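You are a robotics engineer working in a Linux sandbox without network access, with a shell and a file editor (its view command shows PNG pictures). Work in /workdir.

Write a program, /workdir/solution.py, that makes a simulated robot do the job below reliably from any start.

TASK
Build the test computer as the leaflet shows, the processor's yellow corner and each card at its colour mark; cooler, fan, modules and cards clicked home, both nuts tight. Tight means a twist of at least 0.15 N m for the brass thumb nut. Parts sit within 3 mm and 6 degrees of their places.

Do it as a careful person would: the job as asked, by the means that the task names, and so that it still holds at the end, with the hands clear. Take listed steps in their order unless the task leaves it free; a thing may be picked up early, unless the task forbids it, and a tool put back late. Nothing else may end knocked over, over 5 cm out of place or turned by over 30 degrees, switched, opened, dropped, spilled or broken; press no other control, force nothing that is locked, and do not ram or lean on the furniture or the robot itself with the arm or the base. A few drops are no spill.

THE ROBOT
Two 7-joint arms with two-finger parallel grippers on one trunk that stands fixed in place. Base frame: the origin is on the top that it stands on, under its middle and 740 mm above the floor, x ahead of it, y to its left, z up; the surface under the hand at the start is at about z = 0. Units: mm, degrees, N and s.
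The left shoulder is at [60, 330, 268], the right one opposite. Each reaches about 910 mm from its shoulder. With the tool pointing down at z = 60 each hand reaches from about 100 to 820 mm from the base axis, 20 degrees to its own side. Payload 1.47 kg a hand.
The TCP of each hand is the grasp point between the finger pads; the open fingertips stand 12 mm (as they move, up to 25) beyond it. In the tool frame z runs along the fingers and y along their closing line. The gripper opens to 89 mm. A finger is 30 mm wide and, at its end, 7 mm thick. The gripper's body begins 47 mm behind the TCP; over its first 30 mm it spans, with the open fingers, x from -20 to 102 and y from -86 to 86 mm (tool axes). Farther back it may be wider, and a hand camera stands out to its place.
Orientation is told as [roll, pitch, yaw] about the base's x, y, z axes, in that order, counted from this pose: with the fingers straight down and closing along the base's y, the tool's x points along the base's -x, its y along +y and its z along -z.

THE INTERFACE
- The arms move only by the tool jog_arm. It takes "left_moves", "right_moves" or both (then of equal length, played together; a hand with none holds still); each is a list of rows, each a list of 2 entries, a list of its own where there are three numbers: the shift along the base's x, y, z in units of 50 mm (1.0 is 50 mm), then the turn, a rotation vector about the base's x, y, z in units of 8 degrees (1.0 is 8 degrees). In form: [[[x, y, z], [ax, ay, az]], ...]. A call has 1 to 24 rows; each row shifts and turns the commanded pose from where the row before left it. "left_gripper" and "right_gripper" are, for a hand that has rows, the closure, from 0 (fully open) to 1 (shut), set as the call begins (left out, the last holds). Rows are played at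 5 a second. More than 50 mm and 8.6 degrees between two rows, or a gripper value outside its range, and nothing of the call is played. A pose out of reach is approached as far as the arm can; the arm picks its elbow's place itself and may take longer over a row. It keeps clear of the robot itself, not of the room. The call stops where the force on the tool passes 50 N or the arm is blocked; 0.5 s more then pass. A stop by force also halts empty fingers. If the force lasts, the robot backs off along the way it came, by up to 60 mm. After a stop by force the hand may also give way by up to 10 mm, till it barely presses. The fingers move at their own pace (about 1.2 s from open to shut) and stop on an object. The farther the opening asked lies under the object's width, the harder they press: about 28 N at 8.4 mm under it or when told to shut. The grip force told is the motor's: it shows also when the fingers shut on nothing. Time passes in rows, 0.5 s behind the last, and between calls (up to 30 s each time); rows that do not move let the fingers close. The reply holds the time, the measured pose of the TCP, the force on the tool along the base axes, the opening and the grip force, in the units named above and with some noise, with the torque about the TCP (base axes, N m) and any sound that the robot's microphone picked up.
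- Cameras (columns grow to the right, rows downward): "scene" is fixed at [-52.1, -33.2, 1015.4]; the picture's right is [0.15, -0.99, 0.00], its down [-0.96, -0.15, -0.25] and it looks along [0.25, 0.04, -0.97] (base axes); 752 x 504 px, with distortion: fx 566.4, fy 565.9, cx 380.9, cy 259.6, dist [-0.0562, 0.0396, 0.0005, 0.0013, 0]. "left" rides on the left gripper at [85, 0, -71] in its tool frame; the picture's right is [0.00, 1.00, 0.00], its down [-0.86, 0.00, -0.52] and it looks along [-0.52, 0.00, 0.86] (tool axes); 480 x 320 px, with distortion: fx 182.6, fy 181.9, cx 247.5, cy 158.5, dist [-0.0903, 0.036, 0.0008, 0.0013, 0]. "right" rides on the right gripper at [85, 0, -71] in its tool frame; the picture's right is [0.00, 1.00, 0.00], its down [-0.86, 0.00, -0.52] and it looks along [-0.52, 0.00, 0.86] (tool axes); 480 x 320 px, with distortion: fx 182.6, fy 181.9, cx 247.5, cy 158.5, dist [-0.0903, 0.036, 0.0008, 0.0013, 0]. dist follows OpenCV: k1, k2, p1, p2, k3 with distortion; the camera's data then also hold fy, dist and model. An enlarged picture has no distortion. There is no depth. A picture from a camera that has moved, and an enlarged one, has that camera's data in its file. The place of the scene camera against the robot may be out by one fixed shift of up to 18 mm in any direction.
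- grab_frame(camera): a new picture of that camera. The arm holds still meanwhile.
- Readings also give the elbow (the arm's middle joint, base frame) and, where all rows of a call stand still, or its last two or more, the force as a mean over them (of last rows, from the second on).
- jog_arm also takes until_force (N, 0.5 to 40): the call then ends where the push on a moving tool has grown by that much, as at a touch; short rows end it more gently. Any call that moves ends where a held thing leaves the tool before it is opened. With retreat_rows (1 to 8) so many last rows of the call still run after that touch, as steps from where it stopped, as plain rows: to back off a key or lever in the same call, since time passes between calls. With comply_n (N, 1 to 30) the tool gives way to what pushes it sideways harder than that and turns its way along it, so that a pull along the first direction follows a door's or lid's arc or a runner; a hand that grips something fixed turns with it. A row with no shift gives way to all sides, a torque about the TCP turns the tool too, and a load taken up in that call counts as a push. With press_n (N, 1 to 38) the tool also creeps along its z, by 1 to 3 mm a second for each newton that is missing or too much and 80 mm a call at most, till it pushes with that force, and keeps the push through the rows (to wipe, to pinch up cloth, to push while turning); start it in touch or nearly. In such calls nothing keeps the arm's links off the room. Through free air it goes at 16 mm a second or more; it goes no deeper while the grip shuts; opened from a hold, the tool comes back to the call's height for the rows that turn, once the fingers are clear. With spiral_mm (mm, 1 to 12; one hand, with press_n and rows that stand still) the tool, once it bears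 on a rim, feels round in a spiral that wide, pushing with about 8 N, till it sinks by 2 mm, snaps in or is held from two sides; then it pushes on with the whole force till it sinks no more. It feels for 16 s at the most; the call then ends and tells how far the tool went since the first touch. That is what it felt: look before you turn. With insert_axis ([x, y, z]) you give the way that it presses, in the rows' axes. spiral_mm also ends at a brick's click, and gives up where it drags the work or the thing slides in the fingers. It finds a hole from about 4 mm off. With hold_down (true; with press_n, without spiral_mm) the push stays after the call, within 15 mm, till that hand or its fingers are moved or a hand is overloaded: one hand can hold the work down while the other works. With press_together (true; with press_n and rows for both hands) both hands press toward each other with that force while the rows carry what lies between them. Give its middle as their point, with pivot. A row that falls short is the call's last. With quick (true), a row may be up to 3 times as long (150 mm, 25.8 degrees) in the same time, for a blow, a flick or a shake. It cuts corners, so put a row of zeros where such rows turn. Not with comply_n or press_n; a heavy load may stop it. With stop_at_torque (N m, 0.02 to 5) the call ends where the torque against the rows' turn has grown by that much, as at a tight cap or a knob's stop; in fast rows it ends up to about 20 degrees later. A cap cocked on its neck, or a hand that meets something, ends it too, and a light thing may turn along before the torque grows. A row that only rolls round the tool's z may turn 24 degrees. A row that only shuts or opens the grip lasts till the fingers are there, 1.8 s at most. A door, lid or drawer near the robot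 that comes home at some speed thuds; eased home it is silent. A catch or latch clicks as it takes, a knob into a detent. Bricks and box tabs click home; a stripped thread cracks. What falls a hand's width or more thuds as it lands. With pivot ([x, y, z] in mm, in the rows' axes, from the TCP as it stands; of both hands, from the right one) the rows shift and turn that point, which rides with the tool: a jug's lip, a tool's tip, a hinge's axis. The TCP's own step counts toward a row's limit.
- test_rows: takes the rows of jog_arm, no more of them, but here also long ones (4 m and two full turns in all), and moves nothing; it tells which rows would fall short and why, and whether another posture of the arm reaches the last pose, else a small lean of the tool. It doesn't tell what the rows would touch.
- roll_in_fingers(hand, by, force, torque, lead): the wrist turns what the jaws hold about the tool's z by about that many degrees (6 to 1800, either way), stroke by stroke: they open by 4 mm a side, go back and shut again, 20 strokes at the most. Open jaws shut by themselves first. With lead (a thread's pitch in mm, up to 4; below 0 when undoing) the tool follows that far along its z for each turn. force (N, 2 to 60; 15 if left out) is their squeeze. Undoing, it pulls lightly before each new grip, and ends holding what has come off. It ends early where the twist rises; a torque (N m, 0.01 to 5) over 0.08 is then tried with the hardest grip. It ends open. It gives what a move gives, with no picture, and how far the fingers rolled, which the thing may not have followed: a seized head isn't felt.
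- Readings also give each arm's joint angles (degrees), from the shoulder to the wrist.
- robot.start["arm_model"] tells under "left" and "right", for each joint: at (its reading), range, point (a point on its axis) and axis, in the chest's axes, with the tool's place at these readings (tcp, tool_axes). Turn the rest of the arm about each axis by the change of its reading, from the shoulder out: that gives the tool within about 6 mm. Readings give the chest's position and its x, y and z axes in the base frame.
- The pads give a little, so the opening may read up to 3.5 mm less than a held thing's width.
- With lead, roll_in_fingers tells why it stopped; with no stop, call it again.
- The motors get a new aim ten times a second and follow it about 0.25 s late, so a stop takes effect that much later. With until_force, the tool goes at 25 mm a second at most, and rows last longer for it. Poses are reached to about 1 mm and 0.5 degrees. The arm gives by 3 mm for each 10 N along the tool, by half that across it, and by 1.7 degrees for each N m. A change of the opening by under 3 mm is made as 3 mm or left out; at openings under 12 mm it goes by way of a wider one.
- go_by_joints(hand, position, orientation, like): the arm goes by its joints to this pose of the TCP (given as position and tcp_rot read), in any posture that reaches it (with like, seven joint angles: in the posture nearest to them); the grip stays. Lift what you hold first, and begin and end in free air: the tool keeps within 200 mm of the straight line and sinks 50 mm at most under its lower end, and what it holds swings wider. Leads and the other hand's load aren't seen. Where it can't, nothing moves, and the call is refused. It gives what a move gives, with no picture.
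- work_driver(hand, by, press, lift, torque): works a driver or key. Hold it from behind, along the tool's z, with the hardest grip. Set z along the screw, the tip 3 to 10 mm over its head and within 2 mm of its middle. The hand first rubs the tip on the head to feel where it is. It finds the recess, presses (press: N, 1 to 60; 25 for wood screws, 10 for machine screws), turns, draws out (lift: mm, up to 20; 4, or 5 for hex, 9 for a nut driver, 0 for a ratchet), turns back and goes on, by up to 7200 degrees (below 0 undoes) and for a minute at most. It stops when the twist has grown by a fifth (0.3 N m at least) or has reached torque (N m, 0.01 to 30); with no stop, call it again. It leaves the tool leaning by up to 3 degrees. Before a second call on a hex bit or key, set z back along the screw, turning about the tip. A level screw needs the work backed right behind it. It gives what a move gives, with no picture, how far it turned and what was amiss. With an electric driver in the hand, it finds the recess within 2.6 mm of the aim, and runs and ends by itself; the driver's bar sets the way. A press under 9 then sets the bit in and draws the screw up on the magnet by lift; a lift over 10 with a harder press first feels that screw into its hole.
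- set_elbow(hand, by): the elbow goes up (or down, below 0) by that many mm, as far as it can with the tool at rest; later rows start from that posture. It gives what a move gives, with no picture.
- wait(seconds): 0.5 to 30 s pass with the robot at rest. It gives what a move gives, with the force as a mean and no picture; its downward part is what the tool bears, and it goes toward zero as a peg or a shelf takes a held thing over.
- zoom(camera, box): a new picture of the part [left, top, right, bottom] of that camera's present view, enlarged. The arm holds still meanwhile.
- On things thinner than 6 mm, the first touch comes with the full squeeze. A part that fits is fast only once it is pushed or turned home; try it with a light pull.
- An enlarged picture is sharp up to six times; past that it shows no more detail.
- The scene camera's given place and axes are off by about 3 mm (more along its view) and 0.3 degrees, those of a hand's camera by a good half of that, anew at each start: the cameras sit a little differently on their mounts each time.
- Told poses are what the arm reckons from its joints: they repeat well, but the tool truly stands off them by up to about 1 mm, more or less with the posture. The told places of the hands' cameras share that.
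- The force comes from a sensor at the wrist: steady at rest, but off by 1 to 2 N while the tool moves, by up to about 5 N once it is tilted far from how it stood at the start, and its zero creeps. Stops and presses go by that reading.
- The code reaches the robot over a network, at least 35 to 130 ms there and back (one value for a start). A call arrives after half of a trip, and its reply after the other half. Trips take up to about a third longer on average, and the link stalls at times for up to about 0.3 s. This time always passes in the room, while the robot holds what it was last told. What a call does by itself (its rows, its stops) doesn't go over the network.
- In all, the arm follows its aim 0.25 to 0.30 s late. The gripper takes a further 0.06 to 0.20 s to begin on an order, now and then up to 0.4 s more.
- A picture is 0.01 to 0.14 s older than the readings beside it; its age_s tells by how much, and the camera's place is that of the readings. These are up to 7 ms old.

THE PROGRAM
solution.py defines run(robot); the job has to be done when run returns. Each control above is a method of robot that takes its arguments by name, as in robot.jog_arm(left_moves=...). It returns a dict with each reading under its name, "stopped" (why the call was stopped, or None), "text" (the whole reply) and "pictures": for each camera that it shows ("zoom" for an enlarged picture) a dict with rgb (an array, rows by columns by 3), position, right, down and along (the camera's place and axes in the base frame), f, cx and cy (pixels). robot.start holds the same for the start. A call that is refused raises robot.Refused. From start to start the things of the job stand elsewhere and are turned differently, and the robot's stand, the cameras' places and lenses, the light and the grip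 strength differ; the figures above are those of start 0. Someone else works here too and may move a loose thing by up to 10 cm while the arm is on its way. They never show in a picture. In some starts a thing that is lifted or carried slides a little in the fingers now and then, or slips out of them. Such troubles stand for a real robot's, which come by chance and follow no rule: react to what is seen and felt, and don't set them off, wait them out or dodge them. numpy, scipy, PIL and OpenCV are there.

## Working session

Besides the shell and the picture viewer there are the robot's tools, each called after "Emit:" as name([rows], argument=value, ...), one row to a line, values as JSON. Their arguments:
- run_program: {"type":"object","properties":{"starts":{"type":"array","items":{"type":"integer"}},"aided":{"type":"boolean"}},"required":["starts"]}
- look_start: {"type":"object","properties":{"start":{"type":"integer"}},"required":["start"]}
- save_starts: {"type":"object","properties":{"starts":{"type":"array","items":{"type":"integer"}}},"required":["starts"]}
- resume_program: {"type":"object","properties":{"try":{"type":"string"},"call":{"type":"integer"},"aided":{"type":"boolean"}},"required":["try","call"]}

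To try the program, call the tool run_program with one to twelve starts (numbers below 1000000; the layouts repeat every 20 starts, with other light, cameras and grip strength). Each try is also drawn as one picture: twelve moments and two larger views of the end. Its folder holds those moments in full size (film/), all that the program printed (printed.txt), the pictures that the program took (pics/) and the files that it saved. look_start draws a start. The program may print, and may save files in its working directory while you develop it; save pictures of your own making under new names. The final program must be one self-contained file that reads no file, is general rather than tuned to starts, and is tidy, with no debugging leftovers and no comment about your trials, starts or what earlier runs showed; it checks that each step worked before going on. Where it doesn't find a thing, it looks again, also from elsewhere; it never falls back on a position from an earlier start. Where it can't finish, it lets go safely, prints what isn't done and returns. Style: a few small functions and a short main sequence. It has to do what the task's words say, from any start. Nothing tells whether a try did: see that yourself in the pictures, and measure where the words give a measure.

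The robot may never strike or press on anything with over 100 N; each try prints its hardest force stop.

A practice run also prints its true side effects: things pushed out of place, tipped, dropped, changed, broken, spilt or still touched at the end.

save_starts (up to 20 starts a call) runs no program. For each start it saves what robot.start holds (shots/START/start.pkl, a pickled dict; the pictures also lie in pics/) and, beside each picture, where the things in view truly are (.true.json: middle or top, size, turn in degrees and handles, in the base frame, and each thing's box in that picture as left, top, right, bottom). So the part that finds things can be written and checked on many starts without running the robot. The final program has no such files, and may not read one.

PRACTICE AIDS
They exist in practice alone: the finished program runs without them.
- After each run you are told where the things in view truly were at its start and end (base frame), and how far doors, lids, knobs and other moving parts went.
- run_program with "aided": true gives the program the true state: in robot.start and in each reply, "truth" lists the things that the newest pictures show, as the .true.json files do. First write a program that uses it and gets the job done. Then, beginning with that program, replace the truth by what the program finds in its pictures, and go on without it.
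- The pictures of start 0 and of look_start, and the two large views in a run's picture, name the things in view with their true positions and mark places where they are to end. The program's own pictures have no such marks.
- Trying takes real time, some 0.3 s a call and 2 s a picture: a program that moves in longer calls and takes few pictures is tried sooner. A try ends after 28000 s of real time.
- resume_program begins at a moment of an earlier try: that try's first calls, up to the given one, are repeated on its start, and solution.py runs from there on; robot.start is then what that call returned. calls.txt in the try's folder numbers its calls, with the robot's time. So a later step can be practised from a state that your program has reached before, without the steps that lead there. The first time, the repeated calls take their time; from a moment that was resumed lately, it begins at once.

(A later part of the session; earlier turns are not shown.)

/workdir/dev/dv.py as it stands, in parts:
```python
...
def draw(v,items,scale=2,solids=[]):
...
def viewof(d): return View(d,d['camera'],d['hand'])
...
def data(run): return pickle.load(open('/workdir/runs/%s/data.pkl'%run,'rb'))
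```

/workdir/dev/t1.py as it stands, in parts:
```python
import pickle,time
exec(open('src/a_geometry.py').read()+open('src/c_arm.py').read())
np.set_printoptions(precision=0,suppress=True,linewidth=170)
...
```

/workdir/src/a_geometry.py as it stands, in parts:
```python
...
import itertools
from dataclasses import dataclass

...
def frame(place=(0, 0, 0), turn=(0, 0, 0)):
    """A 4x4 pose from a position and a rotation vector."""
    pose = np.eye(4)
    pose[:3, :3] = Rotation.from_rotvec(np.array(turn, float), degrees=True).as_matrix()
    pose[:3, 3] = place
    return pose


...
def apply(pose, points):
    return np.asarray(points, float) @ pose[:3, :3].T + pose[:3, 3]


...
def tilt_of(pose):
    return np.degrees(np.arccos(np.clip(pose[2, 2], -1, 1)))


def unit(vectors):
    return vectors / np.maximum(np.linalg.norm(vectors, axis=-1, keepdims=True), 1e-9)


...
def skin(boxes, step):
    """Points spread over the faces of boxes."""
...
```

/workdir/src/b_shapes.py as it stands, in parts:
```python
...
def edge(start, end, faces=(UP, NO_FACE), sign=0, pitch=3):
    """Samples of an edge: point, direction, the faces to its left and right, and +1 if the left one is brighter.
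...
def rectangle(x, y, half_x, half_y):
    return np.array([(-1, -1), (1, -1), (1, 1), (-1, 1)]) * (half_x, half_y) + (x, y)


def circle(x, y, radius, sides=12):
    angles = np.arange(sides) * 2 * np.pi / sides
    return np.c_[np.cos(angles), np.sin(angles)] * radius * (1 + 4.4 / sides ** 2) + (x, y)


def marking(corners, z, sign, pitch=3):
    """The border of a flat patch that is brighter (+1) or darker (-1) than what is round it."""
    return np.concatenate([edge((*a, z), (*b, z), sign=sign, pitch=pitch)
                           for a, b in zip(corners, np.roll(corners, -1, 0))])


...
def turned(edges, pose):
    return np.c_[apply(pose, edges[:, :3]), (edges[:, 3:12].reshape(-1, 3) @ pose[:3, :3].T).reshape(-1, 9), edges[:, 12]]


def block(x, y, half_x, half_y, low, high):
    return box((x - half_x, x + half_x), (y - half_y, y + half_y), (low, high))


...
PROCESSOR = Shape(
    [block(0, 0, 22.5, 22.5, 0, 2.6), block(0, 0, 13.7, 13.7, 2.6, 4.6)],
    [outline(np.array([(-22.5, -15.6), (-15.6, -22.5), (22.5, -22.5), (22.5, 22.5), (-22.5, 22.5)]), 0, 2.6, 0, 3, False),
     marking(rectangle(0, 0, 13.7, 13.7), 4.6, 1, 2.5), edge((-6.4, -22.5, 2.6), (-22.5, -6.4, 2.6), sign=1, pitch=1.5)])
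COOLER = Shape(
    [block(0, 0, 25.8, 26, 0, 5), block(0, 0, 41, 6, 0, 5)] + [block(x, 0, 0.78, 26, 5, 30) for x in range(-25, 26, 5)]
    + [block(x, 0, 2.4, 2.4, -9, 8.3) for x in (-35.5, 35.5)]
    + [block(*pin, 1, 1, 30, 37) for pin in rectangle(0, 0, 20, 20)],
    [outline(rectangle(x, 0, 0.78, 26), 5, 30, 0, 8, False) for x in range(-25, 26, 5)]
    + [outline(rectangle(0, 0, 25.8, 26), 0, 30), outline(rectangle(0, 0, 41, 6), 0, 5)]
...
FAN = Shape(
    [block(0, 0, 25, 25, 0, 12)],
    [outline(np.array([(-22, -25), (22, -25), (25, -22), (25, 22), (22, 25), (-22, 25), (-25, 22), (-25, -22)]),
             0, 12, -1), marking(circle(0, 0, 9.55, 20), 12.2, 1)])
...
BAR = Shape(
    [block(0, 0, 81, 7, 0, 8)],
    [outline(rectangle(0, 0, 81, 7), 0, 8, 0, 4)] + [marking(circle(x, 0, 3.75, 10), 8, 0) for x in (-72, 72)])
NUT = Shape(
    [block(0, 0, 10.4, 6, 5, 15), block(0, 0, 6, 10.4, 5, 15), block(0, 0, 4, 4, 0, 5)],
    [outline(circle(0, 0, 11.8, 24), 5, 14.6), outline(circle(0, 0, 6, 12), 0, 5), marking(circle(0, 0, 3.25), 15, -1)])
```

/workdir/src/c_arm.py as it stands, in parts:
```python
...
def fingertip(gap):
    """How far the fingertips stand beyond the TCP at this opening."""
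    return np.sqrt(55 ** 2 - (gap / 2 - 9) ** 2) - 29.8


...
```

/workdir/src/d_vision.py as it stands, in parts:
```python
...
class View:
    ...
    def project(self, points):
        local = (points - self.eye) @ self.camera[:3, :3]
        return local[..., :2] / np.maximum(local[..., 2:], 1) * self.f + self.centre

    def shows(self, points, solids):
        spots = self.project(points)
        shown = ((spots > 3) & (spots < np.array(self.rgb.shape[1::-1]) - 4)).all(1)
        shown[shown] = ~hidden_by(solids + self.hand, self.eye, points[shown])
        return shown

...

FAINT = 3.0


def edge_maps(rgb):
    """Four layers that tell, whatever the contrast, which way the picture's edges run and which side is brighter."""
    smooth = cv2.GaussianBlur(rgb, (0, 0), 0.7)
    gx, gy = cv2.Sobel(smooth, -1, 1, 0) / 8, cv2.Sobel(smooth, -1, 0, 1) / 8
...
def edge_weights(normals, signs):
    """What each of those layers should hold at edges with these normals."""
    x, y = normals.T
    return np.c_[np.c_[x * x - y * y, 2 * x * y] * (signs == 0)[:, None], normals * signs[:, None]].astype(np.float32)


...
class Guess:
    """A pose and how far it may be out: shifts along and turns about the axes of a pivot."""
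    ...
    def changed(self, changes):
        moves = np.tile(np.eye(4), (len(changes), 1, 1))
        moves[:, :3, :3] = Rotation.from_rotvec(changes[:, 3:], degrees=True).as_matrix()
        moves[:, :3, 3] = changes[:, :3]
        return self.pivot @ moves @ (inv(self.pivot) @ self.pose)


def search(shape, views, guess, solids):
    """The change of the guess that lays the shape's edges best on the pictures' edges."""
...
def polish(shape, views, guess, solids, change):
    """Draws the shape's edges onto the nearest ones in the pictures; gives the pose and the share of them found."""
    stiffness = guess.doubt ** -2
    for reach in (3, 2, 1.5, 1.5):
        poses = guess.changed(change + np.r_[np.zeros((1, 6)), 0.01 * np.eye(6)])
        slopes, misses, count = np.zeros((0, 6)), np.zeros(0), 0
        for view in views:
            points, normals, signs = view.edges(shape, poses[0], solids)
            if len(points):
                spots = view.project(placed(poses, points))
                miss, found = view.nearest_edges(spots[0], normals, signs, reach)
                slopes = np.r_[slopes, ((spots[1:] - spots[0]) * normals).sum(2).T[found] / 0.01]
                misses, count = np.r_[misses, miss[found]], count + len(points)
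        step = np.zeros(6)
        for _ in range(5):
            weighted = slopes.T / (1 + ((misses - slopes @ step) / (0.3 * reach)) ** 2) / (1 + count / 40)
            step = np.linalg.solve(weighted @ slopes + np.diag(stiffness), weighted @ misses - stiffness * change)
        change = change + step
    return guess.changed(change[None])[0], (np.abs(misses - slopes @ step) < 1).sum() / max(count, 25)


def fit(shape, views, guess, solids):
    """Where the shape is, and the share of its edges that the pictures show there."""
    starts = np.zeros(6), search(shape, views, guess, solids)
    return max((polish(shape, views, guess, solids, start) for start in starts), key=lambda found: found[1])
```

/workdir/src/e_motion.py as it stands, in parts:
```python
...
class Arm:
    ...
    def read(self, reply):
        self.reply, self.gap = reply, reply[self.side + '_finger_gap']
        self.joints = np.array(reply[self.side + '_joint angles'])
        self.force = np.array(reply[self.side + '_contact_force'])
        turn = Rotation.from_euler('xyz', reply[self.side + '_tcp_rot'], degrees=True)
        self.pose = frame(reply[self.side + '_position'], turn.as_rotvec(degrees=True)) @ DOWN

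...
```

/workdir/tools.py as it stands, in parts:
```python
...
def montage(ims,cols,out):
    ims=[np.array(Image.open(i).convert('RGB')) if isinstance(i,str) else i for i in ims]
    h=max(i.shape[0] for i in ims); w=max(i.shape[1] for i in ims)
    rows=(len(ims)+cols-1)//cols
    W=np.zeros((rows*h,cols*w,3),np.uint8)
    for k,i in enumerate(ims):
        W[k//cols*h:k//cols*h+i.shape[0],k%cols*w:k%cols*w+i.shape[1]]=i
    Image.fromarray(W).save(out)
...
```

```bash
cd /workdir
python3 - <<'E'
s=open('src/d_vision.py').read()
s=s.replace('''    def shows(self, points, solids):''','''    def ground(self, spots, height):
        """Where the rays through these spots of the picture come down to this height."""
        rays = (spots - self.centre) / self.f @ self.camera[:3, :2].T + self.camera[:3, 2]
        return self.eye + rays * (height - self.eye[2]) / np.minimum(rays[..., 2:], -0.01)

    def cover(self, solids, margin):
        """A mask of the solids in the picture, grown by so many pixels."""
        mask = np.zeros(self.rgb.shape[:2], np.uint8)
        for pose, boxes in solids:
            for row in boxes:
                corners = apply(pose, skin([row], 1e4))
                if ((corners - self.eye) @ self.camera[:3, 2]).min() > 20:
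                    cv2.fillConvexPoly(mask, cv2.convexHull(np.rint(self.project(corners)).astype(np.int32)), 1)
        grow = cv2.dilate if margin > 0 else cv2.erode
        return grow(mask, np.ones((3, 3)), iterations=abs(margin)) > 0

    def colours(self, points):
        u, v = np.rint(self.project(points)).astype(int).T
        return self.rgb[v, u]

    def shows(self, points, solids):''')
s=s.replace('''gives the pose and the share of them found."""''','''tells what it found."""''')
s=s.replace('''    return guess.changed(change[None])[0], (np.abs(misses - slopes @ step) < 1).sum() / max(count, 25)
''','''    found = (np.abs(misses - slopes @ step) < 1).sum()
    return Match(guess.changed(change[None])[0], found / max(count, 25), found - SURE * count)
''')
s=s.replace('''    """Where the shape is, and the share of its edges that the pictures show there."""
    starts = np.zeros(6), search(shape, views, guess, solids)
    return max((polish(shape, views, guess, solids, start) for start in starts), key=lambda found: found[1])
''','''    starts = np.zeros(6), search(shape, views, guess, solids)
    return max((polish(shape, views, guess, solids, start) for start in starts), key=lambda match: match.share)


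def likely_poses(shape, view, place, reach):
    """The poses, however turned, with the shape's middle within reach of the place, that suit the picture best."""
    pixels = view.f / np.linalg.norm(place - view.eye)
    shrink = max(shape.radius * pixels / 16, 1)
    maps = cv2.GaussianBlur(edge_maps(cv2.GaussianBlur(view.rgb, (0, 0), shrink / 3)), (0, 0), 0.8 * shrink)
    steps = np.arange(-reach * pixels, reach * pixels, 1.5 * shrink)
    shifts = np.stack(np.meshgrid(steps, steps), -1).reshape(-1, 2)
    edges, found = np.random.default_rng(0).permutation(shape.edges)[:300], []
    for turn in TURNS:
        sight = unit((view.eye - place) @ turn + shape.middle - edges[:, :3])
        left, right = ((edges[:, k:k + 3] * sight).sum(1) > 1e-6 for k in (6, 9))
        rows, left = edges[left != right], left[left != right]
        points = (rows[:, :3] - shape.middle) @ turn.T + place
        spots = view.project(points)
        normals = unit(view.project(points + rows[:, 3:6] @ turn.T * 0.1) - spots)[:, ::-1] * (1, -1)
        grid = (spots + shifts[:, None]).astype(np.float32)
        layers = cv2.remap(maps, grid, None, cv2.INTER_NEAREST).reshape(len(shifts), -1)
        scores = layers @ edge_weights(normals, rows[:, 12] * np.where(left, 1, -1)).ravel() / np.sqrt(len(rows) + 10)
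        found.append((scores.max(), scores.argmax(), turn))
    for _, shift, turn in sorted(found, key=lambda entry: -entry[0]):
        pose = frame(view.ground(view.project(place) + shifts[shift], place[2]) - turn @ shape.middle)
        pose[:3, :3] = turn
        yield pose
''')
s=s.replace('''FAINT = 3.0
''','''FAINT = 3.0
SURE = 0.4    # the share of a thing's edges that must show where it is taken to be
Match = namedtuple('Match', 'pose share merit')
TURNS = np.concatenate([(Rotation.from_euler('z', yaw, degrees=True) * Rotation.create_group('O')).as_matrix()
                        for yaw in range(0, 90, 9)] + [Rotation.random(2500, random_state=0).as_matrix()])
''')
open('src/d_vision.py','w').write(s)
s=open('src/a_geometry.py').read()
s=s.replace("from dataclasses import dataclass","from collections import namedtuple\nfrom dataclasses import dataclass")
open('src/a_geometry.py','w').write(s)
s=open('src/b_shapes.py').read()
s=s.replace('''def block(''','''def underside(corners, z, sign=0):
    """A marking that shows from below."""
    return turned(marking(corners * (1, -1), -z, sign), frame(turn=(180, 0, 0)))


def block(''',1)
s=s.replace('''marking(rectangle(0, 0, 13.7, 13.7), 4.6, 1, 2.5), edge(''','''underside(rectangle(0, 0, 22.5, 22.5), 0),
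     marking(rectangle(0, 0, 13.7, 13.7), 4.6, 1, 2.5), edge(''')
s=s.replace("marking(circle(0, 0, 3.25), 15, -1)])","marking(circle(0, 0, 3.25), 15, -1),\n     underside(circle(0, 0, 3.25), 0, -1)])")
open('src/b_shapes.py','w').write(s)
E
cat > dev/f1.py <<'E'
from dv import *
SH={'nut':NUT,'fan':FAN,'coo':COOLER,'pro':PROCESSOR,'cla':BAR}
TN={'nut':'brass thumb nut','fan':'cooler fan','coo':'processor cooler','pro':'processor','cla':'clamp bar'}
ims=[]; rng=np.random.default_rng(1)
for run in sys.argv[1:]:
  D=data(run)
  for k,side,t,d in D['views']:
    if 'far' not in t: continue
    v=viewof(d); T=[a for a in D['truth'][k] if a['name']==TN[t[:3]]]
    a=min(T,key=lambda a:np.linalg.norm(v.project(np.array(a['centre']))-(240,160)))
    if np.linalg.norm(v.project(np.array(a['centre']))-(240,160))>50: continue
    sh=SH[t[:3]]; c=np.array(a['centre'])+rng.normal(size=3)*4; t0=time.time()
    P=list(itertools.islice(likely_poses(sh,v,c,15),8)); t1=time.time()
    M=[fit(sh,[v],Guess(p,p@frame(sh.middle),(2,2,6,7,7,7)),[]) for p in P]; m=max(M,key=lambda m:m.merit)
    print(run[-2:],str(k)[:8],side[0],t[:7],'true',a['tilt'],'got %.0f'%tilt_of(m.pose),'share %.2f'%m.share,apply(m.pose,sh.middle)-a['centre'],'%.1f %.1f'%(t1-t0,time.time()-t1),' '.join('%.0f:%.0f'%(tilt_of(x.pose),x.merit) for x in M))
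    im=draw(v,[(sh,m.pose)],2)[200:440,360:600].copy(); ims.append(im)
montage(ims[:32],8,'v/a.png')
E
python3 dev/f1.py 030_start4{0,1,2,3,4,5}
```

```text
40 start r cooler  true 0 got 117 share 0.73 [-4.26  2.61  0.99] 0.5 1.1 117:47 117:57 117:63 117:50 64:27 61:37 117:45 117:63
40 start l cooler  true 0 got 114 share 0.76 [-11.09  -3.37   2.14] 0.6 0.8 105:17 74:24 62:45 114:31 114:65 61:28 73:21 108:11
40 start r fan far true 0 got 0 share 0.95 [-1.64 -2.29  3.72] 0.4 0.9 1:61 1:61 1:60 1:61 0:62 2:58 1:58 1:58
40 start l fan far true 0 got 179 share 0.60 [-0.29  3.09  2.63] 0.5 0.7 1:10 1:10 1:10 1:10 2:8 179:14 179:14 179:14
40 start r nut 1 f true 44 got 46 share 0.95 [-3.64 -0.6  -2.04] 1.7 0.7 45:45 46:46 46:44 46:45 46:45 46:45 45:46 46:46
40 start r nut 2 f true 0 got 5 share 0.82 [-4.56 -0.28 -3.74] 1.6 0.6 6:29 7:31 8:29 6:30 5:30 9:27 8:29 5:33
40 start l nut 2 f true 0 got 2 share 0.92 [-0.15 -0.21 -0.52] 1.5 0.7 2:46 2:46 2:46 2:46 2:44 2:44 2:44 2:44
40 again46 r process true 0 got 0 share 0.94 [-1.74 -1.86  3.67] 0.5 0.6 179:26 179:26 179:26 179:22 0:48 179:25 177:30 174:21
40 again46 l process true 0 got 1 share 0.98 [-1.27 -1.31 -1.66] 0.5 0.6 179:38 179:39 179:36 179:36 179:35 1:50 165:18 1:36
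40 again65 r process true 21 got 162 share 0.87 [-1.02 -2.14  3.06] 0.5 0.6 158:25 162:35 167:26 149:29 163:33 56:22 28:22 168:31
40 again65 l process true 21 got 158 share 0.81 [-0.43  1.78 -0.44] 0.5 0.7 160:26 158:37 91:27 154:11 82:23 147:9 94:28 160:27
40 again344 r nut 2 f true 44 got 47 share 0.93 [-1.92  0.    2.72] 1.7 0.6 47:41 47:42 47:38 47:46 46:41 47:43 47:41 47:38
41 start r fan far true 0 got 2 share 0.85 [ 1.73  2.57 -0.5 ] 0.4 0.8 2:49 3:43 1:49 3:44 0:49 0:49 0:49 0:49
41 start l fan far true 0 got 1 share 0.90 [ 1.81 -3.54 -1.97] 0.5 0.8 1:57 1:56 1:57 1:57 1:57 1:57 1:57 1:57
41 start r nut 1 f true 44 got 45 share 0.89 [ 2.24  1.69 -0.71] 1.8 0.6 46:38 46:35 46:34 46:37 45:39 47:38 46:36 45:38
41 start r nut 2 f true 0 got 5 share 0.86 [ 1.2   2.8  -3.08] 1.5 0.6 6:32 4:29 6:30 7:34 5:27 5:36 6:30 3:32
41 start l nut 2 f true 0 got 2 share 0.95 [ 2.72 -1.74  0.37] 1.6 0.6 3:48 3:48 3:49 3:47 3:48 3:48 3:48 2:49
41 again127 r fan far true 0 got 2 share 0.76 [ 1.25  3.15 -1.18] 0.4 0.8 2:37 2:37 2:37 2:37 2:39 7:18 2:37 2:38
41 again127 l fan far true 0 got 1 share 0.69 [3.49 0.32 3.35] 0.4 0.8 1:30 1:32 1:32 1:32 1:32 1:31 1:31 1:31
41 again399 r nut 2 f true 0 got 6 share 0.77 [ 1.01  2.9  -3.34] 1.7 0.6 6:29 2:27 6:29 2:27 2:26 2:26 2:26 2:27
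41 again399 l nut 2 f true 0 got 2 share 0.95 [ 0.96 -6.99 -4.31] 1.5 0.6 2:47 2:48 2:48 2:48 2:48 2:49 2:49 2:49
42 start r cooler  true 0 got 109 share 0.65 [ 5.02  7.85 -1.73] 0.5 1.1 70:48 100:22 59:39 68:37 111:41 76:17 109:49 68:40
42 start l cooler  true 0 got 81 share 0.54 [11.03 -9.69 -5.76] 0.5 1.0 85:24 88:13 84:15 91:-1 90:20 94:24 81:27 75:-1
42 start r nut 1 f true 0 got 1 share 0.83 [ 0.58  1.36 -3.26] 1.8 0.6 1:34 1:34 1:34 1:34 2:33 2:34 2:33 2:33
42 start r nut 2 f true 0 got 18 share 0.79 [-1.23  1.19 -2.8 ] 1.8 0.6 18:28 3:26 8:21 7:26 1:21 2:25 2:24 1:21
43 start r nut 1 f true 51 got 52 share 0.83 [-0.29  0.05 -6.06] 1.7 0.7 52:36 52:36 51:33 52:38 52:35 51:37 53:37 51:32
43 start r nut 2 f true 0 got 6 share 0.69 [ 2.05 -0.22  2.53] 1.8 0.6 12:19 11:22 10:22 6:23 20:13 0:18 0:18 0:18
44 start r cooler  true 15 got 109 share 0.77 [-4.97  2.93 -7.09] 0.5 1.1 109:66 71:48 109:67 71:49 69:43 113:32 109:71 68:55
44 start l cooler  true 15 got 47 share 0.68 [-3.7  -5.72 -5.26] 0.6 1.0 49:30 132:51 47:53 48:28 46:52 49:25 134:26 131:32
44 start r nut 1 f true 0 got 10 share 0.68 [ 2.81 -0.44  1.27] 1.6 0.6 12:20 8:21 10:22 9:21 10:21 9:22 12:19 8:22
45 start r nut 1 f true 0 got 2 share 0.92 [ 1.85  0.7  -2.61] 1.7 0.6 2:39 2:39 2:39 2:39 2:41 2:41 2:41 2:41
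45 start l nut 1 f true 0 got 3 share 0.94 [-2.72 -7.15 -7.98] 1.8 0.7 3:47 3:47 3:47 3:47 7:36 3:47 4:46 7:35
```

```bash
cd /workdir && python3 - <<'E'
s=open('src/d_vision.py').read()
s=s.replace('''def likely_poses(shape, view, place, reach):
    """The poses, however turned, with the shape's middle within reach of the place, that suit the picture best."""''','''def likely_poses(shape, view, place, reach):
    """For standing, leaning, lying and overturned, the poses within reach of the place that suit the picture best."""''')
s=s.replace('''    for _, shift, turn in sorted(found, key=lambda entry: -entry[0]):
        pose = frame(view.ground(view.project(place) + shifts[shift], place[2]) - turn @ shape.middle)
        pose[:3, :3] = turn
        yield pose
''','''    found.sort(key=lambda entry: -entry[0])
    for low, high in itertools.pairwise((0, 5, 30, 75, 105, 175, 181)):
        for _, shift, turn in [entry for entry in found if low <= tilt_of(entry[2]) < high][:4]:
            pose = frame(view.ground(view.project(place) + shifts[shift], place[2]) - turn @ shape.middle)
            pose[:3, :3] = turn
            yield pose
''')
open('src/d_vision.py','w').write(s)
s=open('dev/f1.py').read()
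s=s.replace("P=list(itertools.islice(likely_poses(sh,v,c,15),8))","P=list(likely_poses(sh,v,c,15))").replace("for x in M))","for x in [max(M[i:i+4],key=lambda m:m.merit) for i in range(0,24,4)]))")
s=s.replace("if 'far' not in t: continue","if 'far' not in t or 'nut' in t: continue")
open('dev/f1.py','w').write(s)
E
python3 dev/f1.py 030_start4{0,1,2,3,4,5}
```

```text
40 start r cooler  true 0 got 117 share 0.73 [-4.26  2.61  0.99] 0.6 3.5 3:62 36:34 61:37 105:41 117:63 170:24
40 start l cooler  true 0 got 114 share 0.76 [-11.09  -3.37   2.14] 0.6 3.2 3:58 13:55 62:45 72:29 114:65 173:12
40 start r fan far true 0 got 1 share 0.94 [-1.68 -2.23  3.61] 0.5 2.2 1:61 2:58 25:16 98:18 179:36 177:33
40 start l fan far true 0 got 97 share 0.68 [-0.04  3.71  2.24] 0.5 2.2 1:10 3:8 28:-7 97:19 130:7 179:14
40 again46 r process true 0 got 1 share 0.94 [-2.95 -0.93  0.35] 0.6 2.1 1:48 1:47 46:19 104:20 178:33 179:36
40 again46 l process true 0 got 1 share 0.98 [-0.97 -0.46 -0.8 ] 0.6 2.2 1:50 20:5 78:20 76:21 179:34 179:41
40 again65 r process true 21 got 22 share 0.91 [-2.85 -0.9   0.75] 0.6 2.1 10:34 22:46 26:33 98:23 152:31 169:35
40 again65 l process true 21 got 159 share 0.88 [2.02 8.59 6.24] 0.6 2.1 18:38 19:34 39:10 90:28 159:43 160:34
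41 start r fan far true 0 got 1 share 0.85 [ 1.84  2.47 -0.26] 0.5 2.0 1:49 2:49 31:6 109:12 157:15 179:25
41 start l fan far true 0 got 0 share 0.94 [ 2.37 -2.11 -0.05] 0.5 2.1 0:61 0:61 32:-0 103:24 179:42 179:37
41 again127 r fan far true 0 got 2 share 0.74 [1.62 2.26 0.21] 0.5 2.1 2:37 2:36 30:0 78:13 173:13 173:14
41 again127 l fan far true 0 got 2 share 0.70 [ 2.49 -2.08 -0.22] 0.5 2.2 1:32 2:33 35:8 70:8 110:24 178:16
42 start r cooler  true 0 got 109 share 0.67 [4.42 4.39 0.4 ] 0.6 3.4 2:37 40:30 71:43 70:47 109:53 176:14
42 start l cooler  true 0 got 81 share 0.67 [  7.68 -15.57   0.61] 0.6 3.5 3:26 3:31 81:37 81:23 110:22 177:12
44 start r cooler  true 15 got 109 share 0.78 [-4.37  0.94 -1.2 ] 0.6 3.5 8:28 16:50 71:59 109:57 109:73 174:15
44 start l cooler  true 15 got 14 share 0.70 [ 0.39  2.31 -0.28] 0.6 3.5 14:57 15:57 46:54 97:6 132:55 167:21
```

```bash
cd /workdir && ls -la . src dev && wc -l src/*.py dev/*.py
```

```text
.:
total 100
drwxr-xr-x  9 agent agent  4096 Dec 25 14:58 .
drwxr-xr-x 22 root  root   4096 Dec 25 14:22 ..
drwxr-xr-x  2 agent agent  4096 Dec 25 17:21 dev
drwxr-xr-x  2 agent agent  4096 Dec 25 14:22 pics
drwxr-xr-x 43 agent agent  4096 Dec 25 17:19 runs
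drwxr-xr-x 22 agent agent  4096 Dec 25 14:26 shots
-rw-r--r--  1 agent agent 53127 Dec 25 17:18 solution.py
drwxr-xr-x  2 agent agent  4096 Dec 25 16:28 src
drwxr-xr-x  3 agent agent  4096 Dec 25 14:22 start0
-rw-r--r--  1 agent agent  3318 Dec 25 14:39 tools.py
drwxr-xr-x  2 agent agent  4096 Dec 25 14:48 v

dev:
total 315640
drwxr-xr-x 2 agent agent     4096 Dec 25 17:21 .
drwxr-xr-x 9 agent agent     4096 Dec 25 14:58 ..
-rw-r--r-- 1 agent agent 86733484 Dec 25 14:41 all14.pkl
-rw-r--r-- 1 agent agent 86733484 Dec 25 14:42 all14b.pkl
-rw-r--r-- 1 agent agent      884 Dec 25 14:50 armviz.py
-rw-r--r-- 1 agent agent     1316 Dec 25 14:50 armviz2.py
-rw-r--r-- 1 agent agent      454 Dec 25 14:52 armviz3.py
-rw-r--r-- 1 agent agent     1615 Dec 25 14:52 armviz4.py
-rw-r--r-- 1 agent agent     2697 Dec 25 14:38 ba.py
-rw-r--r-- 1 agent agent      674 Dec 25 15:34 build.py
-rw-r--r-- 1 agent agent 38753514 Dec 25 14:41 ch14.pkl
-rw-r--r-- 1 agent agent 23990242 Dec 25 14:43 chip14.pkl
-rw-r--r-- 1 agent agent      472 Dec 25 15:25 d1.py
-rw-r--r-- 1 agent agent      858 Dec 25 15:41 d2.py
-rw-r--r-- 1 agent agent     1923 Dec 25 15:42 d3.py
-rw-r--r-- 1 agent agent      577 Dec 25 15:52 d4.py
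-rw-r--r-- 1 agent agent      546 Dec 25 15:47 d5.py
-rw-r--r-- 1 agent agent      578 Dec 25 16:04 d6.py
-rw-r--r-- 1 agent agent     2220 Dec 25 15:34 dims.py
-rw-r--r-- 1 agent agent     1650 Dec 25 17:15 dv.py
-rw-r--r-- 1 agent agent     1215 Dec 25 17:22 f1.py
-rw-r--r-- 1 agent agent     3203 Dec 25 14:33 kin.py
-rw-r--r-- 1 agent agent     3342 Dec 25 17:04 log.py
-rw-r--r-- 1 agent agent      808 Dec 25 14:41 m1.py
-rw-r--r-- 1 agent agent      185 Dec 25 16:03 m10.py
-rw-r--r-- 1 agent agent      399 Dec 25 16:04 m11.py
-rw-r--r-- 1 agent agent      430 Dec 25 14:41 m2.py
-rw-r--r-- 1 agent agent     1332 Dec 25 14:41 m3.py
-rw-r--r-- 1 agent agent     1079 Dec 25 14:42 m4.py
-rw-r--r-- 1 agent agent     1015 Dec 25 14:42 m5.py
-rw-r--r-- 1 agent agent     1524 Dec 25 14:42 m6.py
-rw-r--r-- 1 agent agent     1013 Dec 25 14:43 m7.py
-rw-r--r-- 1 agent agent      867 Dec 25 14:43 m8.py
-rw-r--r-- 1 agent agent      944 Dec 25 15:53 m9.py
-rw-r--r-- 1 agent agent     4460 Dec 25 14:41 meas.py
-rwxr-xr-x 1 agent agent      210 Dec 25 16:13 pq.sh
-rwxr-xr-x 1 agent agent      341 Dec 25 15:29 pr.sh
-rwxr-xr-x 1 agent agent      115 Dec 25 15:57 pt.sh
-rw-r--r-- 1 agent agent        0 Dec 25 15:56 ring.py
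-rw-r--r-- 1 agent agent      178 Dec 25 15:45 s1.py
-rw-r--r-- 1 agent agent     1230 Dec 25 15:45 s2.py
-rw-r--r-- 1 agent agent      574 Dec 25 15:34 show.py
-rw-r--r-- 1 agent agent     1642 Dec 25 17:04 sum.py
-rw-r--r-- 1 agent agent 46150100 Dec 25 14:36 survey14.pkl
-rw-r--r-- 1 agent agent 40612124 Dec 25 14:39 survey14b.pkl
-rw-r--r-- 1 agent agent      169 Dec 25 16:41 sv.py
-rw-r--r-- 1 agent agent     1032 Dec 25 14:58 t1.py
-rw-r--r-- 1 agent agent     1014 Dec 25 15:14 t2.py
-rw-r--r-- 1 agent agent     1486 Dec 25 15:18 t3.py
-rw-r--r-- 1 agent agent     1877 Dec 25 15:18 t4.py
-rw-r--r-- 1 agent agent      362 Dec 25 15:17 t5.py
-rw-r--r-- 1 agent agent     1486 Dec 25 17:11 t6.py
-rw-r--r-- 1 agent agent      246 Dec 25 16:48 t7.py
-rw-r--r-- 1 agent agent      896 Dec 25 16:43 truthroom.py
-rw-r--r-- 1 agent agent      828 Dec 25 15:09 x1.py
-rw-r--r-- 1 agent agent     1728 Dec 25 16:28 x2.py
-rw-r--r-- 1 agent agent      877 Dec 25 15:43 x3.py
-rw-r--r-- 1 agent agent      442 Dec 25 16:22 x4.py
-rw-r--r-- 1 agent agent     3728 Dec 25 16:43 x5.py
-rw-r--r-- 1 agent agent      541 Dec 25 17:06 y1.py
-rw-r--r-- 1 agent agent      977 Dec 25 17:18 y2.py

src:
total 72
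drwxr-xr-x 2 agent agent  4096 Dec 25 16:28 .
drwxr-xr-x 9 agent agent  4096 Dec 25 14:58 ..
-rw-r--r-- 1 agent agent  3014 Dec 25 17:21 a_geometry.py
-rw-r--r-- 1 agent agent  8003 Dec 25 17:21 b_shapes.py
-rw-r--r-- 1 agent agent  7121 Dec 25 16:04 c_arm.py
-rw-r--r-- 1 agent agent 10498 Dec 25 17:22 d_vision.py
-rw-r--r-- 1 agent agent 10019 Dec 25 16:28 e_motion.py
-rw-r--r-- 1 agent agent  5653 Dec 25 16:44 f_room.py
-rw-r--r-- 1 agent agent  1164 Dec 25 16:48 g_finding.py
-rw-r--r-- 1 agent agent  6688 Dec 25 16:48 h_skills.py
    96 src/a_geometry.py
   151 src/b_shapes.py
   129 src/c_arm.py
   186 src/d_vision.py
   188 src/e_motion.py
   117 src/f_room.py
    26 src/g_finding.py
   160 src/h_skills.py
    16 dev/armviz.py
    20 dev/armviz2.py
    12 dev/armviz3.py
    22 dev/armviz4.py
    55 dev/ba.py
    11 dev/build.py
     8 dev/d1.py
    13 dev/d2.py
    33 dev/d3.py
    13 dev/d4.py
     8 dev/d5.py
    10 dev/d6.py
    36 dev/dims.py
    31 dev/dv.py
    17 dev/f1.py
    59 dev/kin.py
    47 dev/log.py
    12 dev/m1.py
     4 dev/m10.py
     8 dev/m11.py
     8 dev/m2.py
    21 dev/m3.py
    20 dev/m4.py
    18 dev/m5.py
    26 dev/m6.py
    15 dev/m7.py
    13 dev/m8.py
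    16 dev/m9.py
    73 dev/meas.py
     0 dev/ring.py
     3 dev/s1.py
    18 dev/s2.py
     8 dev/show.py
    24 dev/sum.py
     6 dev/sv.py
    14 dev/t1.py
    21 dev/t2.py
    29 dev/t3.py
    28 dev/t4.py
     7 dev/t5.py
    19 dev/t6.py
     4 dev/t7.py
    12 dev/truthroom.py
    15 dev/x1.py
    35 dev/x2.py
    15 dev/x3.py
     7 dev/x4.py
    63 dev/x5.py
    15 dev/y1.py
    21 dev/y2.py
  2062 total
```

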